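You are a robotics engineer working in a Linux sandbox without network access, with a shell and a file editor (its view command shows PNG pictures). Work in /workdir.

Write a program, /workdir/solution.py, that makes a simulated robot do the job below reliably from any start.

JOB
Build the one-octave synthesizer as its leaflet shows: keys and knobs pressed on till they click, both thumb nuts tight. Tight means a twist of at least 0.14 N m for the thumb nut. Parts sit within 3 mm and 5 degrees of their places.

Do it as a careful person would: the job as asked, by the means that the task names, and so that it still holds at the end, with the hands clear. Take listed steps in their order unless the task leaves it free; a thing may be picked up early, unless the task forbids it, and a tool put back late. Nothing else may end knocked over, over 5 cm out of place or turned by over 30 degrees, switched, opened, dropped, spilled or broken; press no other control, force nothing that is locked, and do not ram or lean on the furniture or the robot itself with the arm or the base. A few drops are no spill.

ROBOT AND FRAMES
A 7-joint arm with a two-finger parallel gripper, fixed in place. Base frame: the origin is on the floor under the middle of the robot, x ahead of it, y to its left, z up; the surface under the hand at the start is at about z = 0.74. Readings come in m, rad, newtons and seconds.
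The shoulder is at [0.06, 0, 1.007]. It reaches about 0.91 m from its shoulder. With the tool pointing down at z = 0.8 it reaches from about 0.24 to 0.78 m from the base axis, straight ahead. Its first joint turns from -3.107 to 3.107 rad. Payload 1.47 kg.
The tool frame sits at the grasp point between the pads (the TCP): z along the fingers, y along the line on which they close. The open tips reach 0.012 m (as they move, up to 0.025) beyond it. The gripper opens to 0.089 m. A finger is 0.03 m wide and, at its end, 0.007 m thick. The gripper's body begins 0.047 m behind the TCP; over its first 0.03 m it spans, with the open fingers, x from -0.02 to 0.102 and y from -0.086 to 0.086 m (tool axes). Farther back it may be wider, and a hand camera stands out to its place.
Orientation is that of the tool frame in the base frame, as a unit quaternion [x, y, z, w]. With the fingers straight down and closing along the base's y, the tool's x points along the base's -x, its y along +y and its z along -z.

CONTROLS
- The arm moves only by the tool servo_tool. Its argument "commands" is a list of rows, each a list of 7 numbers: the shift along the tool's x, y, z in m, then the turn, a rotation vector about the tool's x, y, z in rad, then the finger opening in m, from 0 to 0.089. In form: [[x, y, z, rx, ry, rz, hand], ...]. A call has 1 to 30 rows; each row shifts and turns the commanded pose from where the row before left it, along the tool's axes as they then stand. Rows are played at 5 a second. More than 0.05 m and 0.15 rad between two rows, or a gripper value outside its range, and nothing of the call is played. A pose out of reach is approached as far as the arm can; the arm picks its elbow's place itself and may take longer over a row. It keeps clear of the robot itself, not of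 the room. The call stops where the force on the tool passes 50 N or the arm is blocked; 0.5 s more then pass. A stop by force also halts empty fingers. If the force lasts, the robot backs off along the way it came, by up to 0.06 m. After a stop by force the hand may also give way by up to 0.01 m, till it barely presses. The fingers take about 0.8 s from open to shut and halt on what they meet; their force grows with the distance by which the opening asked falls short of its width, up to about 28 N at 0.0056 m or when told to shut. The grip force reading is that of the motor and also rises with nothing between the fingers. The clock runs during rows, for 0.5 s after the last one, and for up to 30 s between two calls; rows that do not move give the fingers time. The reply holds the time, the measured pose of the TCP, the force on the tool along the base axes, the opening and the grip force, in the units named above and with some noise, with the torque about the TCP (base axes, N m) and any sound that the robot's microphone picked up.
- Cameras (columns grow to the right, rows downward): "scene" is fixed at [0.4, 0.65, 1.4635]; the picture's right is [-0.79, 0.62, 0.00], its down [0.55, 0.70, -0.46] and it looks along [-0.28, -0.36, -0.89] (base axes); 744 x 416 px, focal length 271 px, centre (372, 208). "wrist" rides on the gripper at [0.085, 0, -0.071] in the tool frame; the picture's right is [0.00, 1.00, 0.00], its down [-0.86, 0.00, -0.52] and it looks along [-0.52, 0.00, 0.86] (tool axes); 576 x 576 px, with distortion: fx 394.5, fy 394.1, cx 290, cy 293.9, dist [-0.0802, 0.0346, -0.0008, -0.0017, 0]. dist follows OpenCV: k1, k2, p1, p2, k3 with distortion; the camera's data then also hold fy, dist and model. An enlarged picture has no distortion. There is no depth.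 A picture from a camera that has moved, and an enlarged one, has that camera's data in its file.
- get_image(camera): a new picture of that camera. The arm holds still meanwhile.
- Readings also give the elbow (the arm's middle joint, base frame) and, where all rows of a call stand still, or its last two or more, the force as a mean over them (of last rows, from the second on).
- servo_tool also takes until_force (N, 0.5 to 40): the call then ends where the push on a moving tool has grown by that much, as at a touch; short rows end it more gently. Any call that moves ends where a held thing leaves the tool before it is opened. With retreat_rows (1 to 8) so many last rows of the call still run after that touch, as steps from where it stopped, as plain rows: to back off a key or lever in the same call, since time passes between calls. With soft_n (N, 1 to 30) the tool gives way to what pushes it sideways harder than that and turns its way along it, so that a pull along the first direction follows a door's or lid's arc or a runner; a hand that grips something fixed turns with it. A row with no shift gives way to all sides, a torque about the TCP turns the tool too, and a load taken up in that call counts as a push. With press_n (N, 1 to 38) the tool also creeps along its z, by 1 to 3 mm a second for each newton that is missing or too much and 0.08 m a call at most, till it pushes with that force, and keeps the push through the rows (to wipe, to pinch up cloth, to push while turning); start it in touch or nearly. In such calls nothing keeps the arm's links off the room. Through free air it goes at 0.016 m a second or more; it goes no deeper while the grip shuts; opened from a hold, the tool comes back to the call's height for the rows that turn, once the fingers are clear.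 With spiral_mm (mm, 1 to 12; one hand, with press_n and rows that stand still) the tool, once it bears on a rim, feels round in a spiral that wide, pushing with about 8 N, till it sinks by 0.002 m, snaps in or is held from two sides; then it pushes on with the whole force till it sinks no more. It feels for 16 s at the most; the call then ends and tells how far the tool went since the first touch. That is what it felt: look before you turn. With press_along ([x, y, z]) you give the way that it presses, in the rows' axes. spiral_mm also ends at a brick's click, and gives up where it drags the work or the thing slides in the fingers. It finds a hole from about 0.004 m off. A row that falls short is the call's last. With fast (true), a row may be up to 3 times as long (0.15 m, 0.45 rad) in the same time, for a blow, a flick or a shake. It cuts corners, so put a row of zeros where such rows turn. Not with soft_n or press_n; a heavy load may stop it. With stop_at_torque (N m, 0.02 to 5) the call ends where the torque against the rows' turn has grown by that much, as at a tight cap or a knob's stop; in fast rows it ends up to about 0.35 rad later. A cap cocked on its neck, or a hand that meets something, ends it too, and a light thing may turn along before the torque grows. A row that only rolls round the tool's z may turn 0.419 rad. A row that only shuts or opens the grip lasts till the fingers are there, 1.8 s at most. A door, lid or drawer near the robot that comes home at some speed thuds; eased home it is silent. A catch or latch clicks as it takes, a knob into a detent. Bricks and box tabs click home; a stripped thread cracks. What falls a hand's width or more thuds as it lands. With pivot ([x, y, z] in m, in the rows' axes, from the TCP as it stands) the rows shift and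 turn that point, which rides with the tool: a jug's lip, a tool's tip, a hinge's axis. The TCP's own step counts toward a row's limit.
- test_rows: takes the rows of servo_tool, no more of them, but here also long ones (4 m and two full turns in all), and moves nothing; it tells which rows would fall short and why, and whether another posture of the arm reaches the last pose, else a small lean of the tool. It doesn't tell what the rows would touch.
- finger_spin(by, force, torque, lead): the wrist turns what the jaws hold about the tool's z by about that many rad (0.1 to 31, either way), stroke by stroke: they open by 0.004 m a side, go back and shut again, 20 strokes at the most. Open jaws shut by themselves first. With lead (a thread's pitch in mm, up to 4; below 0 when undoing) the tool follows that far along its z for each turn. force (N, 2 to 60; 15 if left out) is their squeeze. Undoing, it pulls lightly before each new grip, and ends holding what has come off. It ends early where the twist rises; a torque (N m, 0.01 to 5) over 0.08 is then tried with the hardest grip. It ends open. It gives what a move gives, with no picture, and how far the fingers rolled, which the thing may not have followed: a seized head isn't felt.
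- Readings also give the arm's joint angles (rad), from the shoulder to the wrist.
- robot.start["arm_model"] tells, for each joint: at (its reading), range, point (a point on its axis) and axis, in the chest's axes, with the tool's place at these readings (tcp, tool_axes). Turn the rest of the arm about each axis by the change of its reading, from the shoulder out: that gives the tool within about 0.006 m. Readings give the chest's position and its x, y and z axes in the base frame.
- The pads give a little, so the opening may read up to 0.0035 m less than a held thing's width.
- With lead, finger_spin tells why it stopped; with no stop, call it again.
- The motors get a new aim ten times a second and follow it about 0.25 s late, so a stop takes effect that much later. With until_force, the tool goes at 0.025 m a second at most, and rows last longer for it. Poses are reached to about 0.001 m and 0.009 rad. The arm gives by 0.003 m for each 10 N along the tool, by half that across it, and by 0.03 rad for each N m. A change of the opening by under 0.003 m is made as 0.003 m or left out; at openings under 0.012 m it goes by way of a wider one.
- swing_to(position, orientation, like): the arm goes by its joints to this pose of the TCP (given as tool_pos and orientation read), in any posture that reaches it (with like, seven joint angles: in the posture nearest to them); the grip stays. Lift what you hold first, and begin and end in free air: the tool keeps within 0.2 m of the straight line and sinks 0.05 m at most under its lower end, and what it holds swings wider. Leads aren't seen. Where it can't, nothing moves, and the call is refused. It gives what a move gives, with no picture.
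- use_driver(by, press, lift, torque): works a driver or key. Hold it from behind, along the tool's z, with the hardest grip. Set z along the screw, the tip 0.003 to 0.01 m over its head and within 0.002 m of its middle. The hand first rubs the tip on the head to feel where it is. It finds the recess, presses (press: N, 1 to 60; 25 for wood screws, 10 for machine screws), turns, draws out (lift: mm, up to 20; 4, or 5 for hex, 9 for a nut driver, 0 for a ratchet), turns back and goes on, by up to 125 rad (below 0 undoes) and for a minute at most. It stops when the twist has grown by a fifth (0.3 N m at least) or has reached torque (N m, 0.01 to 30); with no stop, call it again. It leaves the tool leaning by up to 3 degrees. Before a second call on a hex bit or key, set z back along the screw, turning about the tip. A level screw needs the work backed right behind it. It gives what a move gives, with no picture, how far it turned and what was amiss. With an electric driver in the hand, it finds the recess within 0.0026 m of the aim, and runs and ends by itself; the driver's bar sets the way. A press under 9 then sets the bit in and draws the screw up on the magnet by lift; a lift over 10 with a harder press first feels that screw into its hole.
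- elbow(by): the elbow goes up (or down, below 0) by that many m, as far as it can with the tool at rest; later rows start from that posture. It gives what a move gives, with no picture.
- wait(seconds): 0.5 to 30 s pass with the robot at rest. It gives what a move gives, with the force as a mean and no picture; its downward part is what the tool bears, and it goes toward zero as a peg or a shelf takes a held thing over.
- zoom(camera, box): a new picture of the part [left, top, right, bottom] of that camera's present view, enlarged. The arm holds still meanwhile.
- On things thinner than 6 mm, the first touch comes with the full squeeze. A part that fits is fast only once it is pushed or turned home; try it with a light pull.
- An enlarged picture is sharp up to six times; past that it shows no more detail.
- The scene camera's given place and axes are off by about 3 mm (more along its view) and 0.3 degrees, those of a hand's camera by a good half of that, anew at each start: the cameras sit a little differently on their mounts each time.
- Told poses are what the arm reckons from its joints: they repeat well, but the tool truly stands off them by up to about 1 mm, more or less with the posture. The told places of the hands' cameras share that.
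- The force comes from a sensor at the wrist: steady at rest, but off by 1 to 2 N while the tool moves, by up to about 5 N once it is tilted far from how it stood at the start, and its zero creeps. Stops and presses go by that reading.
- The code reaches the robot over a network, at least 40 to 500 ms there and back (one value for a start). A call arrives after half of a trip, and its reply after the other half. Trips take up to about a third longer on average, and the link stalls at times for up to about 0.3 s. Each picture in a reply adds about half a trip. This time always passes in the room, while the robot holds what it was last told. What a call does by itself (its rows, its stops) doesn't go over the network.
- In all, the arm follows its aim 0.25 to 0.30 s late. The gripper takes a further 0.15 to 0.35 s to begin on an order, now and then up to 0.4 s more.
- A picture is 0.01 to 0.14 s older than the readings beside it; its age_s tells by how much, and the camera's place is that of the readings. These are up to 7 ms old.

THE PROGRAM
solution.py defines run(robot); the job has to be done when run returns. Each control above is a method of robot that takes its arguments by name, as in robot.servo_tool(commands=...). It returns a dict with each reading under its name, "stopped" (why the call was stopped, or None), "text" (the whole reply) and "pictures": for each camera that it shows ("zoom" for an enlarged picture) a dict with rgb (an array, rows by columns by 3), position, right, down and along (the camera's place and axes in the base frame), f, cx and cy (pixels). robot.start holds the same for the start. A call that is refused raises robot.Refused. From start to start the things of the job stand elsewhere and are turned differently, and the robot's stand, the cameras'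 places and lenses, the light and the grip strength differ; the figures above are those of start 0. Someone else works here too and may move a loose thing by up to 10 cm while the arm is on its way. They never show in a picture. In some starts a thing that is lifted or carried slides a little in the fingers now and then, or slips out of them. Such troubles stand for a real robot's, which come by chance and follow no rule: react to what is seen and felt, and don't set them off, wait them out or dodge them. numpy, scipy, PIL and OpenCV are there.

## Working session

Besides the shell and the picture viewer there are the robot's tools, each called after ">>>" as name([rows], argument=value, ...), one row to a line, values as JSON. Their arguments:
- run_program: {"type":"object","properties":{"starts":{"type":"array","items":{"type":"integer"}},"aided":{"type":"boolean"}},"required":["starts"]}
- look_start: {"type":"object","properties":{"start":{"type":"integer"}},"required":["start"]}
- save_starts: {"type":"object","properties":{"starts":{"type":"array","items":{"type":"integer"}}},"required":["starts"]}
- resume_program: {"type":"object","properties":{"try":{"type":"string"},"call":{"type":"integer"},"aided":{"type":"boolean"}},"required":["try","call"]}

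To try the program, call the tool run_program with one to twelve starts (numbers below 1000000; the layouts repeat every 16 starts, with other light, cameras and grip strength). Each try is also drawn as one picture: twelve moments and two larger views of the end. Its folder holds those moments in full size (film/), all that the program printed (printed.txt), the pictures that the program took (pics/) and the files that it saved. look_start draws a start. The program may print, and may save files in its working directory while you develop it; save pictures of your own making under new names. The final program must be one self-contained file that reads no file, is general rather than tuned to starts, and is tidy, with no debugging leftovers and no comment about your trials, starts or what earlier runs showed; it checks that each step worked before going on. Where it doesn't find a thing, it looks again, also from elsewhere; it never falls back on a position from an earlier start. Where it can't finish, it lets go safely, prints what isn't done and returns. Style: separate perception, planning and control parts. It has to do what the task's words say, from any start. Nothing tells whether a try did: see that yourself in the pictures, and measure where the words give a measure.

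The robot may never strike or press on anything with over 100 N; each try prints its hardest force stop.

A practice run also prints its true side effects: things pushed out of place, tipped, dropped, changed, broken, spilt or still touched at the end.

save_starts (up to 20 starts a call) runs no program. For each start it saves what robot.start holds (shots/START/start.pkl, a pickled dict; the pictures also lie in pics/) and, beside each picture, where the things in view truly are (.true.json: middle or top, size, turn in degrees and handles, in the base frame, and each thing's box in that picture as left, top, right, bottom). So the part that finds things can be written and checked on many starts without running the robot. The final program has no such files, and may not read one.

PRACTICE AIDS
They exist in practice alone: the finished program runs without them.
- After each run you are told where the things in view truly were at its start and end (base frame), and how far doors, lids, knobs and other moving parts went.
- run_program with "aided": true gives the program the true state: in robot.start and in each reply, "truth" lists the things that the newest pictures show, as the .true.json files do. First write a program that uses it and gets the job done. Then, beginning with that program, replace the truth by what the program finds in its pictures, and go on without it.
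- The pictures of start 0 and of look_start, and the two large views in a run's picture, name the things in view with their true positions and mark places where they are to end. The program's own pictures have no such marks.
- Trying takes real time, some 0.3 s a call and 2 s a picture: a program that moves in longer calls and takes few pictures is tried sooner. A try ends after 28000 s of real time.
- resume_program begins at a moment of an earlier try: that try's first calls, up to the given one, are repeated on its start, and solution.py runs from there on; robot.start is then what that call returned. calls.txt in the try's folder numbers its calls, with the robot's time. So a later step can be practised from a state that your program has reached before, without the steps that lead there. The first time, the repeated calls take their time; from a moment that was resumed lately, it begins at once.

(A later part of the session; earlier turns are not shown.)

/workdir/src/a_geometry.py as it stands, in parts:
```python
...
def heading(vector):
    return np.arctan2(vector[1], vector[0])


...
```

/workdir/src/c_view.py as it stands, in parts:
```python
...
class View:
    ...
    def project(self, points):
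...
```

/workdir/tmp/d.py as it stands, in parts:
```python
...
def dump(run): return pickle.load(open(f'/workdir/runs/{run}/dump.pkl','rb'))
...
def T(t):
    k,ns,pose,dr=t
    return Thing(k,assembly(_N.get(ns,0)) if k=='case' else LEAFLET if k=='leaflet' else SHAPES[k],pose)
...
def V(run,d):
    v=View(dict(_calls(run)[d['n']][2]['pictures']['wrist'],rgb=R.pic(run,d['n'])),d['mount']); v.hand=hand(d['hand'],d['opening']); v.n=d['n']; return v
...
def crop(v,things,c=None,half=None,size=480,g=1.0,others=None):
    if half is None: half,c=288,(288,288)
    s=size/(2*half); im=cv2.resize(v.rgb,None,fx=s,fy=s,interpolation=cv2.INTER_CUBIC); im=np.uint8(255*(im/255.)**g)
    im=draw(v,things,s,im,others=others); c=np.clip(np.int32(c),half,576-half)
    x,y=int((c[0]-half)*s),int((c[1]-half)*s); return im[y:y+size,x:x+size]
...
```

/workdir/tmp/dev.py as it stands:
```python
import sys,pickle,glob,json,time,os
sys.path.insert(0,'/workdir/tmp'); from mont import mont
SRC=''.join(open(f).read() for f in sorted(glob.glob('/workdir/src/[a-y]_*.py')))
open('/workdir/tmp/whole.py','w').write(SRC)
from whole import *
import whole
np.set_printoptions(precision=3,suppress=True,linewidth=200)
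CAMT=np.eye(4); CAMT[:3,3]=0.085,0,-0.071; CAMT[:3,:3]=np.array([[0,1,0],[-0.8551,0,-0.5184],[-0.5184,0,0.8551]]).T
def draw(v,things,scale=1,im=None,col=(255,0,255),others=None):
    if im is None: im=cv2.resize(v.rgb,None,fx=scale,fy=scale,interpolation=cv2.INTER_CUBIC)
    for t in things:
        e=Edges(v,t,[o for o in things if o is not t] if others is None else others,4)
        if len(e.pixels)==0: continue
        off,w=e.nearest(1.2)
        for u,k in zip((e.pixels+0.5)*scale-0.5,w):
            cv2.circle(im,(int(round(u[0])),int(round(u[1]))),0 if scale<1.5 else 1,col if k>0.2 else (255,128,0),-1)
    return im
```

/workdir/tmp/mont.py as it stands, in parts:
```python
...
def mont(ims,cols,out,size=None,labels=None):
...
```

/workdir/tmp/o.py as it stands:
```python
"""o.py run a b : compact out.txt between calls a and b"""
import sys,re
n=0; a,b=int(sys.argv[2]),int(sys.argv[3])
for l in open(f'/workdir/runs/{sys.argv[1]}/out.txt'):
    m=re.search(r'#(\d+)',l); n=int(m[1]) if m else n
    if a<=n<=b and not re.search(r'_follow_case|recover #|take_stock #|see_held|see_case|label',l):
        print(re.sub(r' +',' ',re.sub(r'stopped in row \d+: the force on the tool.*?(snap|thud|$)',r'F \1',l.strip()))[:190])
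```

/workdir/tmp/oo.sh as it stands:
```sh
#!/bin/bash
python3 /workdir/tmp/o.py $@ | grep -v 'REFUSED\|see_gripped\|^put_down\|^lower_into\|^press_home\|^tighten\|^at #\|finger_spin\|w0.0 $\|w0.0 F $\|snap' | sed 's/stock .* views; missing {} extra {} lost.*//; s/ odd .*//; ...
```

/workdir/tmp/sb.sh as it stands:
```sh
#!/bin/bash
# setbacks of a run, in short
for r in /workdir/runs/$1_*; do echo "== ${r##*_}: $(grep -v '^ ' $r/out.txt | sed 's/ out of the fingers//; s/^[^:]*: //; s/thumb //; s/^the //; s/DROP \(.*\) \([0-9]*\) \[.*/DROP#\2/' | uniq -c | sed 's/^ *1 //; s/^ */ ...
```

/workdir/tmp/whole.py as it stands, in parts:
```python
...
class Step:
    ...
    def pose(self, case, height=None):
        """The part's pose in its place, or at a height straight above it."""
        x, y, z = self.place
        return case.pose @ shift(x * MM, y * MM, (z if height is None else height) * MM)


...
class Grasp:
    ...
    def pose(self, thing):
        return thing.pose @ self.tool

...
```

>>> run_program(starts=[1062,1063,1064,1065,1066,1067,1068,1069,1070,1071,1072,1073], aided=true)

```text
start 1062: the program ran to its end; ended at 1782 s after 1083 calls; force stops 0; side effects: none; picture: runs/028_start1062/film.png
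truly, at the start (base frame, m): knob panel middle [0.432, -0.351, 0.746], turned -99.0 degrees; black piano key middle [0.311, -0.136, 0.746], turned -43.0 degrees; black piano key middle [0.31, -0.317, 0.746], turned 58.0 degrees; black piano key middle [0.436, -0.573, 0.746], turned -50.0 degrees; black piano key middle [0.321, -0.423, 0.746], turned 30.0 degrees; black piano key middle [0.561, -0.412, 0.746], turned 152.0 degrees; white cf piano key middle [0.546, 0.129, 0.749], turned 95.0 degrees; white dga piano key middle [0.466, 0.281, 0.749], turned -98.0 degrees; white eb piano key middle [0.408, 0.145, 0.749], turned -161.0 degrees; white cf piano key middle [0.323, 0.242, 0.749], turned 178.0 degrees; white dga piano key middle [0.697, 0.269, 0.749], turned -166.0 degrees; white dga piano key middle [0.582, -0.016, 0.749], turned 0.0 degrees; white eb piano key middle [0.532, 0.185, 0.749], turned -86.0 degrees; white end piano key middle [0.3, 0.052, 0.749], turned -171.0 degrees; thumb nut middle [0.332, 0.152, 0.747], turned -27.0 degrees; thumb nut middle [0.61, -0.243, 0.747], turned -48.0 degrees
truly, at the end (base frame, m): knob panel middle [0.511, -0.09, 0.781], turned -90.0 degrees; black piano key middle [0.465, -0.02, 0.77], turned -90.0 degrees; black piano key middle [0.465, -0.043, 0.77], turned -90.0 degrees; black piano key middle [0.465, -0.137, 0.77], turned -90.0 degrees; black piano key middle [0.465, -0.09, 0.77], turned -91.0 degrees; black piano key middle [0.465, -0.114, 0.77], turned -90.0 degrees; white cf piano key middle [0.444, -0.078, 0.765], turned -90.0 degrees; white dga piano key middle [0.444, -0.102, 0.765], turned -90.0 degrees; white eb piano key middle [0.444, -0.055, 0.765], turned -90.0 degrees; white cf piano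 key middle [0.443, -0.008, 0.765], turned -90.0 degrees; white dga piano key middle [0.444, -0.125, 0.765], turned -90.0 degrees; white dga piano key middle [0.443, -0.031, 0.765], turned -90.0 degrees; white eb piano key middle [0.444, -0.149, 0.765], turned -90.0 degrees; white end piano key middle [0.444, -0.172, 0.765], turned -90.0 degrees; thumb nut middle [0.516, -0.197, 0.794], turned -92.0 degrees; thumb nut middle [0.516, 0.016, 0.794], turned -18.0 degrees
black key 2: the fingers didn't get the black key | black key 5: there is no free way | The synthesizer is built. | cpu 75.815105914

start 1063: the program ran to its end; ended at 1897 s after 1112 calls; force stops 0; side effects: none; picture: runs/028_start1063/film.png
truly, at the start (base frame, m): knob panel middle [0.708, 0.168, 0.746], turned -52.0 degrees; black piano key middle [0.663, 0.057, 0.746], turned -144.0 degrees; black piano key middle [0.755, -0.036, 0.746], turned 139.0 degrees; black piano key middle [0.585, 0.173, 0.746], turned 58.0 degrees; black piano key middle [0.612, -0.011, 0.746], turned -117.0 degrees; black piano key middle [0.884, 0.124, 0.746], turned 71.0 degrees; white cf piano key middle [0.125, 0.565, 0.749], turned 125.0 degrees; white dga piano key middle [0.145, 0.447, 0.749], turned -144.0 degrees; white eb piano key middle [0.235, 0.692, 0.749], turned 117.0 degrees; white cf piano key middle [0.208, 0.539, 0.749], turned -48.0 degrees; white dga piano key middle [0.374, 0.727, 0.749], turned -32.0 degrees; white dga piano key middle [0.503, 0.556, 0.749], turned -143.0 degrees; white eb piano key middle [0.346, 0.562, 0.749], turned -86.0 degrees; white end piano key middle [0.248, 0.483, 0.749], turned -24.0 degrees; thumb nut middle [0.377, 0.302,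 0.747], turned 177.0 degrees; thumb nut middle [0.606, 0.463, 0.747], turned -178.0 degrees
truly, at the end (base frame, m): knob panel middle [0.531, 0.403, 0.781], turned -45.0 degrees; black piano key middle [0.466, 0.405, 0.77], turned -45.0 degrees; black piano key middle [0.516, 0.355, 0.77], turned -46.0 degrees; black piano key middle [0.449, 0.421, 0.77], turned -45.0 degrees; black piano key middle [0.499, 0.371, 0.77], turned -45.0 degrees; black piano key middle [0.532, 0.338, 0.77], turned -45.0 degrees; white cf piano key middle [0.475, 0.364, 0.765], turned -45.0 degrees; white dga piano key middle [0.442, 0.398, 0.765], turned -45.0 degrees; white eb piano key middle [0.525, 0.314, 0.765], turned -45.0 degrees; white cf piano key middle [0.426, 0.415, 0.765], turned -45.0 degrees; white dga piano key middle [0.508, 0.331, 0.765], turned -45.0 degrees; white dga piano key middle [0.492, 0.348, 0.765], turned -45.0 degrees; white eb piano key middle [0.459, 0.381, 0.765], turned -45.0 degrees; white end piano key middle [0.541, 0.298, 0.765], turned -46.0 degrees; thumb nut middle [0.46, 0.483, 0.794], turned 155.0 degrees; thumb nut middle [0.61, 0.332, 0.794], turned 162.0 degrees
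The synthesizer is built. | cpu 64.834455124

start 1064: the program ran to its end; ended at 1865 s after 1111 calls; force stops 0; side effects: none; picture: runs/028_start1064/film.png
truly, at the start (base frame, m): knob panel middle [0.554, 0.006, 0.746], turned -94.0 degrees; black piano key middle [0.433, -0.053, 0.746], turned -54.0 degrees; black piano key middle [0.349, 0.185, 0.746], turned 4.0 degrees; black piano key middle [0.411, -0.146, 0.746], turned 79.0 degrees; black piano key middle [0.311, -0.036, 0.746], turned -146.0 degrees; black piano key middle [0.42, 0.11, 0.746], turned -85.0 degrees; white cf piano key middle [0.571, 0.463, 0.749], turned -59.0 degrees; white dga piano key middle [0.461, 0.646, 0.749], turned 87.0 degrees; white eb piano key middle [0.39, 0.565, 0.749], turned 49.0 degrees; white cf piano key middle [0.507, 0.697, 0.749], turned 86.0 degrees; white dga piano key middle [0.424, 0.428, 0.749], turned -75.0 degrees; white dga piano key middle [0.608, 0.625, 0.749], turned 91.0 degrees; white eb piano key middle [0.625, 0.54, 0.749], turned -99.0 degrees; white end piano key middle [0.331, 0.424, 0.749], turned 8.0 degrees; thumb nut middle [0.426, 0.491, 0.747], turned -81.0 degrees; thumb nut middle [0.505, -0.173, 0.747], turned -55.0 degrees
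truly, at the end (base frame, m): knob panel middle [0.561, 0.26, 0.781], turned -90.0 degrees; black piano key middle [0.516, 0.307, 0.77], turned -90.0 degrees; black piano key middle [0.516, 0.26, 0.77], turned -90.0 degrees; black piano key middle [0.516, 0.236, 0.77], turned -90.0 degrees; black piano key middle [0.516, 0.213, 0.77], turned -91.0 degrees; black piano key middle [0.516, 0.33, 0.77], turned -90.0 degrees; white cf piano key middle [0.495, 0.342, 0.765], turned -90.0 degrees; white dga piano key middle [0.494, 0.224, 0.765], turned -90.0 degrees; white eb piano key middle [0.494, 0.295, 0.765], turned -90.0 degrees; white cf piano key middle [0.494, 0.271, 0.765], turned -90.0 degrees; white dga piano key middle [0.494, 0.318, 0.765], turned -90.0 degrees; white dga piano key middle [0.494, 0.248, 0.765], turned -90.0 degrees; white eb piano key middle [0.494, 0.201, 0.765], turned -90.0 degrees; white end piano key middle [0.494, 0.177, 0.765], turned -90.0 degrees; thumb nut middle [0.566, 0.153, 0.794], turned -111.0 degrees; thumb nut middle [0.567, 0.366, 0.794], turned -71.0 degrees
left thumb nut: the thumb nut slipped out of the fingers | The synthesizer is built. | cpu 72.285144075

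start 1065: the program ran to its end; ended at 2623 s after 1464 calls; force stops 0; side effects: none; picture: runs/028_start1065/film.png
truly, at the start (base frame, m): knob panel middle [0.638, 0.093, 0.746], turned -44.0 degrees; black piano key middle [0.422, 0.079, 0.746], turned -129.0 degrees; black piano key middle [0.532, -0.013, 0.746], turned -88.0 degrees; black piano key middle [0.808, 0.266, 0.746], turned 93.0 degrees; black piano key middle [0.736, 0.197, 0.746], turned -55.0 degrees; black piano key middle [0.613, -0.075, 0.746], turned 59.0 degrees; white cf piano key middle [0.284, 0.474, 0.749], turned -43.0 degrees; white dga piano key middle [0.284, 0.182, 0.749], turned -130.0 degrees; white eb piano key middle [0.199, 0.305, 0.749], turned 75.0 degrees; white cf piano key middle [0.146, 0.443, 0.749], turned -39.0 degrees; white dga piano key middle [0.24, 0.615, 0.749], turned 112.0 degrees; white dga piano key middle [0.338, 0.44, 0.749], turned 127.0 degrees; white eb piano key middle [0.278, 0.542, 0.749], turned -46.0 degrees; white end piano key middle [0.095, 0.518, 0.749], turned -5.0 degrees; thumb nut middle [0.322, 0.241, 0.747], turned -95.0 degrees; thumb nut middle [0.408, 0.032, 0.747], turned -28.0 degrees
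truly, at the end (base frame, m): knob panel middle [0.459, 0.333, 0.781], turned -45.0 degrees; black piano key middle [0.395, 0.334, 0.77], turned -45.0 degrees; black piano key middle [0.378, 0.351, 0.77], turned -45.0 degrees; black piano key middle [0.461, 0.268, 0.77], turned -46.0 degrees; black piano key middle [0.428, 0.301, 0.77], turned -45.0 degrees; black piano key middle [0.445, 0.284, 0.77], turned -46.0 degrees; white cf piano key middle [0.355, 0.344, 0.765], turned -45.0 degrees; white dga piano key middle [0.421, 0.277, 0.765], turned -45.0 degrees; white eb piano key middle [0.388, 0.31, 0.765], turned -45.0 degrees; white cf piano key middle [0.405, 0.294, 0.765], turned -45.0 degrees; white dga piano key middle [0.438, 0.261, 0.765], turned -45.0 degrees; white dga piano key middle [0.371, 0.327, 0.765], turned -45.0 degrees; white eb piano key middle [0.454, 0.244, 0.765], turned -45.0 degrees; white end piano key middle [0.471, 0.227, 0.765], turned -45.0 degrees; thumb nut middle [0.389, 0.412, 0.794], turned -110.0 degrees; thumb nut middle [0.539, 0.261, 0.794], turned -35.0 degrees
black key 5: the fingers didn't get the black key | black key 5: the black key isn't where it was seen | black key 5: no black key can be taken | black key 5: the black key isn't where it was seen | The synthesizer is built. | cpu 431.29754275199997

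start 1066: the program ran to its end; ended at 1829 s after 1036 calls; force stops 0; side effects: none; picture: runs/028_start1066/film.png
truly, at the start (base frame, m): knob panel middle [0.659, 0.104, 0.746], turned 68.0 degrees; black piano key middle [0.471, 0.432, 0.746], turned 83.0 degrees; black piano key middle [0.691, -0.032, 0.746], turned 138.0 degrees; black piano key middle [0.791, -0.017, 0.746], turned 158.0 degrees; black piano key middle [0.736, -0.113, 0.746], turned 134.0 degrees; black piano key middle [0.555, -0.09, 0.746], turned 63.0 degrees; white cf piano key middle [0.357, 0.419, 0.749], turned -42.0 degrees; white dga piano key middle [0.253, 0.415, 0.749], turned -36.0 degrees; white eb piano key middle [0.242, 0.273, 0.749], turned 63.0 degrees; white cf piano key middle [0.287, 0.661, 0.749], turned -45.0 degrees; white dga piano key middle [0.406, 0.649, 0.749], turned -27.0 degrees; white dga piano key middle [0.227, 0.545, 0.749], turned 3.0 degrees; white eb piano key middle [0.142, 0.458, 0.749], turned -10.0 degrees; white end piano key middle [0.404, 0.524, 0.749], turned -135.0 degrees; thumb nut middle [0.337, 0.19, 0.747], turned -58.0 degrees; thumb nut middle [0.5, 0.006, 0.747], turned -88.0 degrees
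truly, at the end (base frame, m): knob panel middle [0.496, 0.297, 0.781], turned -45.0 degrees; black piano key middle [0.497, 0.232, 0.77], turned -45.0 degrees; black piano key middle [0.431, 0.299, 0.77], turned -45.0 degrees; black piano key middle [0.464, 0.266, 0.77], turned -45.0 degrees; black piano key middle [0.481, 0.249, 0.77], turned -46.0 degrees; black piano key middle [0.415, 0.316, 0.77], turned -45.0 degrees; white cf piano key middle [0.391, 0.309, 0.765], turned -45.0 degrees; white dga piano key middle [0.407, 0.292, 0.765], turned -45.0 degrees; white eb piano key middle [0.424, 0.275, 0.765], turned -45.0 degrees; white cf piano key middle [0.441, 0.259, 0.765], turned -45.0 degrees; white dga piano key middle [0.474, 0.225, 0.765], turned -45.0 degrees; white dga piano key middle [0.457, 0.242, 0.765], turned -45.0 degrees; white eb piano key middle [0.49, 0.209, 0.765], turned -45.0 degrees; white end piano key middle [0.507, 0.192, 0.765], turned -45.0 degrees; thumb nut middle [0.425, 0.377, 0.794], turned -76.0 degrees; thumb nut middle [0.575, 0.226, 0.794], turned -77.0 degrees
black key 3: the black key slipped out of the fingers | The synthesizer is built. | cpu 112.028706634

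start 1067: the program ran to its end; ended at 1727 s after 1057 calls; force stops 0; side effects: none; picture: runs/028_start1067/film.png
truly, at the start (base frame, m): knob panel middle [0.634, 0.075, 0.746], turned 131.0 degrees; black piano key middle [0.407, 0.104, 0.746], turned 159.0 degrees; black piano key middle [0.508, 0.111, 0.746], turned -126.0 degrees; black piano key middle [0.605, 0.21, 0.746], turned 75.0 degrees; black piano key middle [0.821, 0.125, 0.746], turned 105.0 degrees; black piano key middle [0.692, 0.13, 0.746], turned -142.0 degrees; white cf piano key middle [0.307, 0.483, 0.749], turned -41.0 degrees; white dga piano key middle [0.19, 0.439, 0.749], turned -47.0 degrees; white eb piano key middle [0.289, 0.221, 0.749], turned -163.0 degrees; white cf piano key middle [0.111, 0.476, 0.749], turned 105.0 degrees; white dga piano key middle [0.219, 0.643, 0.749], turned 90.0 degrees; white dga piano key middle [0.351, 0.452, 0.749], turned -37.0 degrees; white eb piano key middle [0.287, 0.564, 0.749], turned 164.0 degrees; white end piano key middle [0.193, 0.381, 0.749], turned -45.0 degrees; thumb nut middle [0.105, 0.359, 0.747], turned 75.0 degrees; thumb nut middle [0.279, 0.393, 0.747], turned 120.0 degrees
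truly, at the end (base frame, m): knob panel middle [0.461, 0.333, 0.781], turned -45.0 degrees; black piano key middle [0.379, 0.351, 0.77], turned -45.0 degrees; black piano key middle [0.396, 0.335, 0.77], turned -46.0 degrees; black piano key middle [0.446, 0.285, 0.77], turned -45.0 degrees; black piano key middle [0.462, 0.268, 0.77], turned -45.0 degrees; black piano key middle [0.429, 0.301, 0.77], turned -45.0 degrees; white cf piano key middle [0.355, 0.344, 0.765], turned -45.0 degrees; white dga piano key middle [0.422, 0.278, 0.765], turned -45.0 degrees; white eb piano key middle [0.389, 0.311, 0.765], turned -45.0 degrees; white cf piano key middle [0.405, 0.294, 0.765], turned -45.0 degrees; white dga piano key middle [0.438, 0.261, 0.765], turned -45.0 degrees; white dga piano key middle [0.372, 0.328, 0.765], turned -45.0 degrees; white eb piano key middle [0.455, 0.244, 0.765], turned -45.0 degrees; white end piano key middle [0.472, 0.228, 0.765], turned -45.0 degrees; thumb nut middle [0.54, 0.262, 0.794], turned -2.0 degrees; thumb nut middle [0.39, 0.413, 0.794], turned 72.0 degrees
white key 7 (B): the EB key slipped out of the fingers | The synthesizer is built. | cpu 77.517286625

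start 1068: the program ran to its end; ended at 1789 s after 1078 calls; force stops 0; side effects: none; picture: runs/028_start1068/film.png
truly, at the start (base frame, m): knob panel middle [0.489, -0.28, 0.746], turned -99.0 degrees; black piano key middle [0.3, -0.135, 0.754], turned -89.0 degrees; black piano key middle [0.313, -0.054, 0.746], turned 136.0 degrees; black piano key middle [0.364, -0.352, 0.746], turned -96.0 degrees; black piano key middle [0.688, -0.303, 0.746], turned -78.0 degrees; black piano key middle [0.312, -0.455, 0.746], turned -168.0 degrees; white cf piano key middle [0.376, 0.335, 0.749], turned -177.0 degrees; white dga piano key middle [0.306, 0.108, 0.749], turned 20.0 degrees; white eb piano key middle [0.356, 0.227, 0.749], turned -111.0 degrees; white cf piano key middle [0.499, 0.317, 0.749], turned -55.0 degrees; white dga piano key middle [0.47, 0.413, 0.749], turned -118.0 degrees; white dga piano key middle [0.497, 0.192, 0.749], turned -79.0 degrees; white eb piano key middle [0.683, 0.351, 0.749], turned 0.0 degrees; white end piano key middle [0.273, 0.344, 0.749], turned 2.0 degrees; thumb nut middle [0.355, -0.27, 0.747], turned 164.0 degrees; thumb nut middle [0.59, -0.14, 0.747], turned -14.0 degrees
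truly, at the end (base frame, m): knob panel middle [0.511, 0.01, 0.781], turned -90.0 degrees; black piano key middle [0.466, 0.081, 0.77], turned -90.0 degrees; black piano key middle [0.465, -0.013, 0.77], turned -90.0 degrees; black piano key middle [0.466, 0.057, 0.77], turned -91.0 degrees; black piano key middle [0.465, -0.037, 0.77], turned -90.0 degrees; black piano key middle [0.465, 0.01, 0.77], turned -90.0 degrees; white cf piano key middle [0.444, 0.022, 0.765], turned -90.0 degrees; white dga piano key middle [0.444, 0.069, 0.765], turned -91.0 degrees; white eb piano key middle [0.444, 0.045, 0.765], turned -90.0 degrees; white cf piano key middle [0.444, 0.092, 0.765], turned -90.0 degrees; white dga piano key middle [0.444, -0.025, 0.765], turned -90.0 degrees; white dga piano key middle [0.444, -0.002, 0.765], turned -90.0 degrees; white eb piano key middle [0.444, -0.049, 0.765], turned -90.0 degrees; white end piano key middle [0.443, -0.072, 0.765], turned -90.0 degrees; thumb nut middle [0.516, -0.097, 0.794], turned 162.0 degrees; thumb nut middle [0.517, 0.116, 0.794], turned -15.0 degrees
white key 8 (C): the END key slipped out of the fingers | white key 8 (C): the END key slipped out of the fingers | panel: the panel slipped out of the fingers | The synthesizer is built. | cpu 98.98662411699999

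start 1069: the program ran to its end; ended at 2152 s after 1048 calls; force stops 0; side effects: none; picture: runs/028_start1069/film.png
truly, at the start (base frame, m): knob panel middle [0.772, 0.148, 0.746], turned -145.0 degrees; black piano key middle [0.552, 0.259, 0.746], turned -35.0 degrees; black piano key middle [0.375, 0.208, 0.746], turned -61.0 degrees; black piano key middle [0.655, 0.329, 0.746], turned 55.0 degrees; black piano key middle [0.257, 0.32, 0.746], turned -60.0 degrees; black piano key middle [0.63, 0.225, 0.746], turned 173.0 degrees; white cf piano key middle [0.045, 0.496, 0.749], turned 47.0 degrees; white dga piano key middle [0.127, 0.537, 0.749], turned -45.0 degrees; white eb piano key middle [0.103, 0.659, 0.749], turned 143.0 degrees; white cf piano key middle [0.107, 0.575, 0.749], turned -44.0 degrees; white dga piano key middle [0.2, 0.676, 0.749], turned -38.0 degrees; white dga piano key middle [0.343, 0.585, 0.749], turned 132.0 degrees; white eb piano key middle [0.268, 0.676, 0.749], turned -46.0 degrees; white end piano key middle [0.212, 0.546, 0.749], turned -39.0 degrees; thumb nut middle [0.181, 0.409, 0.747], turned 23.0 degrees; thumb nut middle [0.539, 0.326, 0.747], turned 111.0 degrees
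truly, at the end (base frame, m): knob panel middle [0.426, 0.439, 0.781], turned -45.0 degrees; black piano key middle [0.393, 0.407, 0.77], turned -45.0 degrees; black piano key middle [0.36, 0.44, 0.77], turned -45.0 degrees; black piano key middle [0.426, 0.373, 0.77], turned -46.0 degrees; black piano key middle [0.344, 0.457, 0.77], turned -46.0 degrees; black piano key middle [0.41, 0.39, 0.77], turned -45.0 degrees; white cf piano key middle [0.369, 0.4, 0.765], turned -46.0 degrees; white dga piano key middle [0.386, 0.383, 0.765], turned -46.0 degrees; white eb piano key middle [0.419, 0.35, 0.765], turned -45.0 degrees; white cf piano key middle [0.32, 0.45, 0.765], turned -46.0 degrees; white dga piano key middle [0.402, 0.366, 0.765], turned -45.0 degrees; white dga piano key middle [0.336, 0.433, 0.765], turned -46.0 degrees; white eb piano key middle [0.353, 0.416, 0.765], turned -45.0 degrees; white end piano key middle [0.436, 0.333, 0.765], turned -46.0 degrees; thumb nut middle [0.504, 0.366, 0.794], turned -25.0 degrees; thumb nut middle [0.355, 0.518, 0.794], turned 120.0 degrees
white key 1 (C): the CF key isn't where it was seen | The synthesizer is built. | cpu 79.41537557000001

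start 1070: the program ran to its end; ended at 1791 s after 1049 calls; force stops 0; side effects: none; picture: runs/028_start1070/film.png
truly, at the start (base frame, m): knob panel middle [0.46, -0.365, 0.746], turned -90.0 degrees; black piano key middle [0.302, -0.245, 0.746], turned 152.0 degrees; black piano key middle [0.376, -0.377, 0.746], turned -127.0 degrees; black piano key middle [0.301, -0.434, 0.746], turned 6.0 degrees; black piano key middle [0.59, -0.396, 0.746], turned -104.0 degrees; black piano key middle [0.452, -0.525, 0.746], turned -52.0 degrees; white cf piano key middle [0.523, 0.104, 0.749], turned 13.0 degrees; white dga piano key middle [0.429, 0.126, 0.749], turned -29.0 degrees; white eb piano key middle [0.32, -0.081, 0.749], turned 24.0 degrees; white cf piano key middle [0.335, 0.247, 0.749], turned -90.0 degrees; white dga piano key middle [0.435, 0.314, 0.749], turned -111.0 degrees; white dga piano key middle [0.6, 0.031, 0.749], turned 3.0 degrees; white eb piano key middle [0.502, 0.222, 0.749], turned -103.0 degrees; white end piano key middle [0.314, 0.159, 0.749], turned 151.0 degrees; thumb nut middle [0.532, -0.281, 0.747], turned -65.0 degrees; thumb nut middle [0.604, -0.093, 0.747], turned -131.0 degrees
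truly, at the end (base frame, m): knob panel middle [0.511, -0.091, 0.781], turned -90.0 degrees; black piano key middle [0.466, -0.113, 0.77], turned -90.0 degrees; black piano key middle [0.466, -0.019, 0.77], turned -90.0 degrees; black piano key middle [0.466, -0.09, 0.77], turned -89.0 degrees; black piano key middle [0.466, -0.043, 0.77], turned -90.0 degrees; black piano key middle [0.466, -0.137, 0.77], turned -91.0 degrees; white cf piano key middle [0.445, -0.008, 0.765], turned -90.0 degrees; white dga piano key middle [0.445, -0.102, 0.765], turned -90.0 degrees; white eb piano key middle [0.445, -0.055, 0.765], turned -90.0 degrees; white cf piano key middle [0.445, -0.078, 0.765], turned -90.0 degrees; white dga piano key middle [0.445, -0.125, 0.765], turned -90.0 degrees; white dga piano key middle [0.445, -0.031, 0.765], turned -90.0 degrees; white eb piano key middle [0.445, -0.149, 0.765], turned -90.0 degrees; white end piano key middle [0.445, -0.172, 0.765], turned -90.0 degrees; thumb nut middle [0.517, -0.196, 0.794], turned -68.0 degrees; thumb nut middle [0.517, 0.017, 0.794], turned -164.0 degrees
black key 5: there is no free way | The synthesizer is built. | cpu 66.27043056999999

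start 1071: the program ran to its end; ended at 2022 s after 1077 calls; force stops 0; side effects: none; picture: runs/028_start1071/film.png
truly, at the start (base frame, m): knob panel middle [0.583, 0.208, 0.746], turned -45.0 degrees; black piano key middle [0.586, 0.306, 0.746], turned 38.0 degrees; black piano key middle [0.532, 0.128, 0.746], turned 37.0 degrees; black piano key middle [0.472, 0.089, 0.746], turned 26.0 degrees; black piano key middle [0.785, 0.122, 0.746], turned -105.0 degrees; black piano key middle [0.597, 0.026, 0.746], turned 29.0 degrees; white cf piano key middle [0.041, 0.612, 0.749], turned 130.0 degrees; white dga piano key middle [0.148, 0.739, 0.749], turned 142.0 degrees; white eb piano key middle [0.195, 0.383, 0.749], turned 15.0 degrees; white cf piano key middle [0.079, 0.577, 0.749], turned -38.0 degrees; white dga piano key middle [0.291, 0.529, 0.749], turned 121.0 degrees; white dga piano key middle [0.371, 0.601, 0.749], turned -146.0 degrees; white eb piano key middle [0.249, 0.67, 0.749], turned -75.0 degrees; white end piano key middle [0.141, 0.506, 0.749], turned 6.0 degrees; thumb nut middle [0.428, 0.16, 0.747], turned -87.0 degrees; thumb nut middle [0.445, 0.224, 0.747], turned 94.0 degrees
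truly, at the end (base frame, m): knob panel middle [0.426, 0.438, 0.781], turned -45.0 degrees; black piano key middle [0.427, 0.374, 0.77], turned -45.0 degrees; black piano key middle [0.344, 0.457, 0.77], turned -45.0 degrees; black piano key middle [0.361, 0.441, 0.77], turned -45.0 degrees; black piano key middle [0.41, 0.391, 0.77], turned -45.0 degrees; black piano key middle [0.394, 0.407, 0.77], turned -45.0 degrees; white cf piano key middle [0.37, 0.4, 0.765], turned -45.0 degrees; white dga piano key middle [0.403, 0.367, 0.765], turned -45.0 degrees; white eb piano key middle [0.353, 0.417, 0.765], turned -45.0 degrees; white cf piano key middle [0.32, 0.45, 0.765], turned -45.0 degrees; white dga piano key middle [0.387, 0.384, 0.765], turned -45.0 degrees; white dga piano key middle [0.337, 0.434, 0.765], turned -45.0 degrees; white eb piano key middle [0.42, 0.35, 0.765], turned -45.0 degrees; white end piano key middle [0.436, 0.334, 0.765], turned -45.0 degrees; thumb nut middle [0.505, 0.368, 0.794], turned -103.0 degrees; thumb nut middle [0.354, 0.519, 0.794], turned 81.0 degrees
white key 4 (F): the CF key slipped out of the fingers | The synthesizer is built. | cpu 74.83680592500001

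start 1072: the program ran to its end; ended at 2147 s after 1190 calls; force stops 0; side effects: none; picture: runs/028_start1072/film.png
truly, at the start (base frame, m): knob panel middle [0.607, 0.066, 0.746], turned -45.0 degrees; black piano key middle [0.47, 0.176, 0.746], turned 155.0 degrees; black piano key middle [0.521, 0.247, 0.746], turned -167.0 degrees; black piano key middle [0.554, 0.316, 0.746], turned -115.0 degrees; black piano key middle [0.768, 0.143, 0.746], turned 33.0 degrees; black piano key middle [0.348, 0.176, 0.746], turned -66.0 degrees; white cf piano key middle [0.062, 0.656, 0.749], turned -86.0 degrees; white dga piano key middle [0.071, 0.537, 0.749], turned 149.0 degrees; white eb piano key middle [0.188, 0.439, 0.749], turned -56.0 degrees; white cf piano key middle [-0.038, 0.544, 0.749], turned -50.0 degrees; white dga piano key middle [0.169, 0.725, 0.749], turned 49.0 degrees; white dga piano key middle [0.333, 0.592, 0.749], turned -160.0 degrees; white eb piano key middle [0.249, 0.668, 0.749], turned -51.0 degrees; white end piano key middle [0.111, 0.474, 0.749], turned -65.0 degrees; thumb nut middle [0.205, 0.294, 0.747], turned -45.0 degrees; thumb nut middle [0.182, 0.538, 0.747], turned -133.0 degrees
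truly, at the end (base frame, m): knob panel middle [0.391, 0.403, 0.781], turned -46.0 degrees; black piano key middle [0.374, 0.354, 0.77], turned -46.0 degrees; black piano key middle [0.325, 0.405, 0.77], turned -46.0 degrees; black piano key middle [0.358, 0.371, 0.77], turned -45.0 degrees; black piano key middle [0.391, 0.338, 0.77], turned -45.0 degrees; black piano key middle [0.308, 0.421, 0.77], turned -46.0 degrees; white cf piano key middle [0.285, 0.415, 0.765], turned -45.0 degrees; white dga piano key middle [0.351, 0.348, 0.765], turned -45.0 degrees; white eb piano key middle [0.318, 0.381, 0.765], turned -46.0 degrees; white cf piano key middle [0.334, 0.364, 0.765], turned -46.0 degrees; white dga piano key middle [0.367, 0.331, 0.765], turned -45.0 degrees; white dga piano key middle [0.301, 0.398, 0.765], turned -45.0 degrees; white eb piano key middle [0.384, 0.314, 0.765], turned -45.0 degrees; white end piano key middle [0.4, 0.297, 0.765], turned -46.0 degrees; thumb nut middle [0.469, 0.331, 0.794], turned 146.0 degrees; thumb nut middle [0.319, 0.483, 0.794], turned 153.0 degrees
panel: the panel slipped out of the fingers | left thumb nut: the thumb nut slipped out of the fingers | The synthesizer is built. | cpu 90.857184991

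start 1073: the program ran to its end; ended at 1793 s after 1049 calls; force stops 0; side effects: none; picture: runs/028_start1073/film.png
truly, at the start (base frame, m): knob panel middle [0.735, -0.035, 0.746], turned 115.0 degrees; black piano key middle [0.636, -0.094, 0.746], turned 57.0 degrees; black piano key middle [0.563, -0.035, 0.746], turned -45.0 degrees; black piano key middle [0.604, 0.315, 0.746], turned 77.0 degrees; black piano key middle [0.372, 0.141, 0.746], turned -29.0 degrees; black piano key middle [0.508, 0.038, 0.746], turned 117.0 degrees; white cf piano key middle [0.48, 0.557, 0.749], turned -40.0 degrees; white dga piano key middle [0.202, 0.401, 0.749], turned -44.0 degrees; white eb piano key middle [0.257, 0.226, 0.749], turned -131.0 degrees; white cf piano key middle [0.118, 0.423, 0.749], turned 95.0 degrees; white dga piano key middle [0.323, 0.544, 0.749], turned -25.0 degrees; white dga piano key middle [0.308, 0.341, 0.749], turned -42.0 degrees; white eb piano key middle [0.19, 0.593, 0.749], turned -40.0 degrees; white end piano key middle [0.261, 0.391, 0.749], turned -52.0 degrees; thumb nut middle [0.668, 0.261, 0.747], turned -157.0 degrees; thumb nut middle [0.545, 0.379, 0.747], turned 178.0 degrees
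truly, at the end (base frame, m): knob panel middle [0.496, 0.297, 0.781], turned -45.0 degrees; black piano key middle [0.48, 0.249, 0.77], turned -45.0 degrees; black piano key middle [0.464, 0.265, 0.77], turned -45.0 degrees; black piano key middle [0.497, 0.232, 0.77], turned -45.0 degrees; black piano key middle [0.414, 0.315, 0.77], turned -45.0 degrees; black piano key middle [0.431, 0.299, 0.77], turned -45.0 degrees; white cf piano key middle [0.39, 0.308, 0.765], turned -45.0 degrees; white dga piano key middle [0.457, 0.242, 0.765], turned -45.0 degrees; white eb piano key middle [0.424, 0.275, 0.765], turned -46.0 degrees; white cf piano key middle [0.44, 0.258, 0.765], turned -45.0 degrees; white dga piano key middle [0.473, 0.225, 0.765], turned -45.0 degrees; white dga piano key middle [0.407, 0.292, 0.765], turned -45.0 degrees; white eb piano key middle [0.49, 0.208, 0.765], turned -45.0 degrees; white end piano key middle [0.506, 0.192, 0.765], turned -45.0 degrees; thumb nut middle [0.575, 0.225, 0.794], turned -173.0 degrees; thumb nut middle [0.425, 0.377, 0.794], turned 159.0 degrees
The synthesizer is built. | cpu 69.15042508
```

```bash
cd /workdir && cp -r src bak/src_028 && tmp/sb.sh 028_start1065 2>/dev/null | head -1; grep -v '^ ' runs/028_start1065/out.txt | cut -c1-100 | uniq -c; tmp/oo.sh 028_start1065 100 720 | grep -v "see_held\|see_case\|^#.*servo\|^recover\|^take_stock\|_follow" | sed 's/black key/bk/g; s/np.float64//g' | cut -c1-115 | head -120
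```

```text
== *: 
      1 black key 1: the black key slipped out of the fingers
      1 black key 2: the black key slipped out of the fingers
      1 black key 4: the fingers met something beside the black key
      1 black key 4: the black key isn't where it was seen
      1 black key 5: no black key can be taken
      2 black key 5: the black key isn't where it was seen
      1 black key 5: the fingers didn't get the black key
      1 black key 5: no black key can be taken
      1 black key 5: the black key isn't where it was seen
      1 black key 5: no black key can be taken
      1 black key 5: the fingers didn't get the black key
      1 black key 5: the black key isn't where it was seen
      1 black key 5: no black key can be taken
      1 black key 5: the black key isn't where it was seen
      1 The synthesizer is built.
      1 cpu 431.29754275199997
search 1.09 <bk [473.9 126.1 746.2] up[-1. 0. 0.] y97.3>
stock 4 views; missing {'bk': 1, 'panel': 1} extra {} lost bk -> bk
survey #100
search 1.07 <bk [735.3 198.7 746.2] up[ 1. 0. -0.] y-150.5>
stock 12 views; missing {'panel': 1} extra {'bk': 1, 'END key': 1} lost bk -> None
pick #136 <bk [532.3 -12. 746.2] up[ 1. -0. 0.] y177.1> <w71.5 o88 c1.00 k0>
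fit #140 inspect bk s0.97 mm[-0.3 0.1 0. ] deg[ 0. -0. 0.2]
pick #153 <bk [529.1 15.7 754.2] up[-0. 0. 1.] y-70.0> <w12.0 o28 c0.00 k0>
fit #159 inspect bk s0.91 mm[-1. 0.4 0. ] deg[-0. 0. -0.5]
pick #195 <bk [612. -73.8 746.2] up[ 1. 0. -0.] y-35.9> <w71.5 o88 c1.00 k0>
fit #199 inspect bk s0.98 mm[ 0.3 -1.5 -0. ] deg[ 0. 0. -0.6]
pick #212 <bk [611.7 -91.6 754.2] up[-0. -0. 1.] y-90.0> <w12.0 o28 c0.00 k0>
fit #218 inspect bk s0.98 mm[-1.6 1. 0. ] deg[ 0. 0. -0.]
#227 swing_to t380.2 z107.3 F[-3.2, 6.2, 2.1] w0.0 the held thing left the tool; the commanded p
bk 2: the bk slipped
pick #241 <bk [473.9 126.1 746.2] up[-1. 0. 0.] y97.3> <w28.0 o44 c2.00 k0>
fit #245 inspect bk s0.97 mm[-0. -0.4 0. ] deg[ 0. -0. -0.1]
pick #257 <bk [492.4 81.5 746.2] up[-1. 0. 0.] y10.0> <w71.5 o88 c1.00 k0>
fit #261 inspect bk s0.96 mm[0.3 2.3 0. ] deg[0. 0. 0.5]
pick #279 <bk [491.7 81.5 754.2] up[0. 0. 1.] y90.0> <w12.0 o28 c0.00 k0>
fit #285 inspect bk s1.00 mm[-2.3 -0.2 0. ] deg[ 0. 0. -0.1]
pick #324 <bk [735.3 198.7 746.2] up[ 1. 0. -0.] y-150.5> <w28.0 o44 c2.00 k0>
fit #328 inspect bk s0.97 mm[ 0.1 -1.1 -0. ] deg[ 0. -0. 0.]
pick #340 <bk [690.4 158.4 746.2] up[ 1. -0. 0.] y170.0> <w71.5 o88 c1.00 k0>
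fit #344 inspect bk s0.97 mm[ 0.1 1.8 -0. ] deg[-0. 0. 0.3]
pick #359 <bk [690.1 159. 754.2] up[-0. 0. 1.] y-150.0> <w12.0 o28 c0.00 k0>
fit #367 inspect bk s0.92 mm[-0.8 1.9 0. ] deg[ 0. -0. -0.5]
pick #406 <bk [708.1 46.4 746.2] up[-1. 0. 0.] y-44.1> <w28.0 o44 c2.07 k0>
fit #410 inspect bk s0.59 mm[-1.6 0.5 0. ] deg[-0. -0. 0.4]
bk 4: the fingers met something beside the bk
search 0.42 <bk [709.8 24.8 762. ] up[-0.61 -0.69 -0.4 ] y-109.3>
pick #426 <bk [709.8 24.8 762. ] up[-0.61 -0.69 -0.4 ] y-109.3> <w55.1 o71 c2.60 k0>
fit #431 inspect bk s0.19 mm[-1.2 0.2 0.7] deg[-0.6 -1.3 -0.6]
bk 4: the bk isn't where it was seen
search 0.77 <bk [561.4 188.4 756.8] up[ 0.95 0.31 -0.09] y-29.7>
stock 4 views; missing {'bk': 1} extra {} lost bk -> bk
survey #444
search [(1.0), (1.0), (1.0), (0.99)] <bk [465.1 714.7 761.9] up[ 0.01 0.33 -0.94] y
pick #480 <bk [561.4 188.4 756.8] up[ 0.95 0.31 -0.09] y-29.7> <w29.0 o45 c2.12 k0>
fit #484 inspect bk s0.98 mm[-1.6 0.3 -1.9] deg[0.4 0.7 0.9]
pick #496 <bk [523.8 75.1 746.2] up[ 1. -0. 0.] y-10.1> <w71.5 o88 c1.00 k0>
fit #500 inspect bk s0.95 mm[ 1.8 -0.6 0. ] deg[-0. -0. -1.3]
pick #513 <bk [523.5 75. 754.2] up[-0. -0. 1.] y-30.0> <w12.0 o28 c0.00 k0>
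fit #519 inspect bk s0.88 mm[-0.6 -1. 0. ] deg[-0. -0. 0.1]
bk 5: no bk can be taken
search 0.5 <bk [332.4 850.9 758.5] up[-0.38 -0.2 -0.9 ] y-139.9>
pick #566 <bk [332.4 850.9 758.5] up[-0.38 -0.2 -0.9 ] y-139.9> <w18.7 o35 c4.74 k0>
fit #570 inspect bk s0.30 mm[-1.8 1.1 0.4] deg[ 0.4 -1.7 4.1]
bk 5: the bk isn't where it was seen
search 0.44 <bk [412.5 625.7 746.2] up[-1. 0. 0.] y55.2>
pick #583 <bk [412.5 625.7 746.2] up[-1. 0. 0.] y55.2> <w27.0 o43 c5.31 k0>
fit #588 inspect bk s0.00 mm[ 0. -0. 0.] deg[0. 0. 0.]
bk 5: the bk isn't where it was seen
search 0.43 <bk [261.2 780.5 756.8] up[-0.35 -0.11 -0.93] y-137.2>
pick #601 <bk [261.2 780.5 756.8] up[-0.35 -0.11 -0.93] y-137.2> <w20.7 o37 c2.60 k0>
fit #605 inspect bk s0.37 mm[ 2.4 2.7 -0.5] deg[-0.1 -0.9 2.2]
bk 5: the fingers didn't get the bk
search [(0.43), (0.4), (0.4), (0.39)] <bk [406.6 633.7 754.7] up[-0.31 -0.19 -0.93]
bk 5: no bk can be taken
search 0.45 <bk [248.7 760.1 761.4] up[-0.52 -0.44 -0.74] y-151.9>
pick #638 <bk [248.7 760.1 761.4] up[-0.52 -0.44 -0.74] y-151.9> <w24.0 o40 c2.42 k0>
fit #642 inspect bk s0.16 mm[ 0.7 -1.5 0.2] deg[-0.1 0.1 0. ]
bk 5: the bk isn't where it was seen
search [(0.49), (0.49), (0.49), (0.49)] <bk [458.6 713.7 760.5] up[-0.4 0.16 0.9 ] 
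bk 5: no bk can be taken
search 0.45 <bk [295.2 813.5 759. ] up[-0.36 -0.08 -0.93] y-136.9>
pick #667 <bk [295.2 813.5 759. ] up[-0.36 -0.08 -0.93] y-136.9> <w20.8 o37 c2.83 k0>
fit #671 inspect bk s0.38 mm[-0.8 1.6 0.1] deg[1.9 1.9 2.1]
bk 5: the fingers didn't get the bk
search 0.4 <bk [306.8 847.1 746.2] up[-1. 0. 0.] y-135.1>
pick #692 <bk [306.8 847.1 746.2] up[-1. 0. 0.] y-135.1> <w28.0 o44 c3.28 k0>
fit #697 inspect bk s0.41 mm[-2. 2.7 0. ] deg[-0. 0. 0.3]
bk 5: the bk isn't where it was seen
search [(0.42), (0.42), (0.41), (0.35)] <bk [464.1 725. 766.5] up[-0.42 0.29 0.86] 
bk 5: no bk can be taken
```

```bash
cd /workdir && head -32 runs/028_start1065/out.txt | grep -v "fit #" | sed 's/black key/bk/g' | cut -c1-170; cat > tmp/t47.py <<'E'
from d import *
run=sys.argv[1]; ims=[];labs=[]
for a in sys.argv[2:]:
    n,k=a.split(':'); d=[d for d in dump(run) if d['who']=='stock' and d['n']>=int(n)][0]
    fx=[T(t) for t in d['fixtures']]; lo=[T(t) for t in d['loose']]
    vs=[V(run,x) for x in d['views']]; c=np.array([*map(float,k.split(',')),750])/1000
    v=min(vs,key=lambda v:np.linalg.norm(v.project(c)-(288,200)))
    im=crop(v,fx+lo,size=490); cs=v.project(fx[1].corners)*490/576
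    cv2.polylines(im,[np.int32(cs[:4])],True,(0,255,255),1); ims.append(im); labs.append(f"{v.n}")
print(fx[1].pose[:3,3],np.degrees(heading(fx[1].pose[:3,0])))
mont(ims,3,'tmp/m.png',None,labs)
E
python3 tmp/t47.py 028_start1065 30:400,750 30:808,266 400:708,46 420:708,46 470:465,714 470:808,266
```

```text
  find_case #1
  calibrate_camera #20
  survey #44
  take_stock #44 
    stock 10 views; missing {'panel': 1} extra {} lost None -> None odd [] cpu 29
  pick #74 <bk [421.3  78.5 746.2] up[1. 0. 0.] y135.8> <w71.5 o87 c1.00 k0>
  put_down #85
      #86 servo_tool t139.9 z126.2 F[0.2, 0.0, -0.1] w0.0588 stopped in row 3: the held thing left the too thud
bk 1: the bk slipped out of the fingers
  recover #87  
  take_stock #87 
[0.56 0.48 0.74] -35.88519001663249
```

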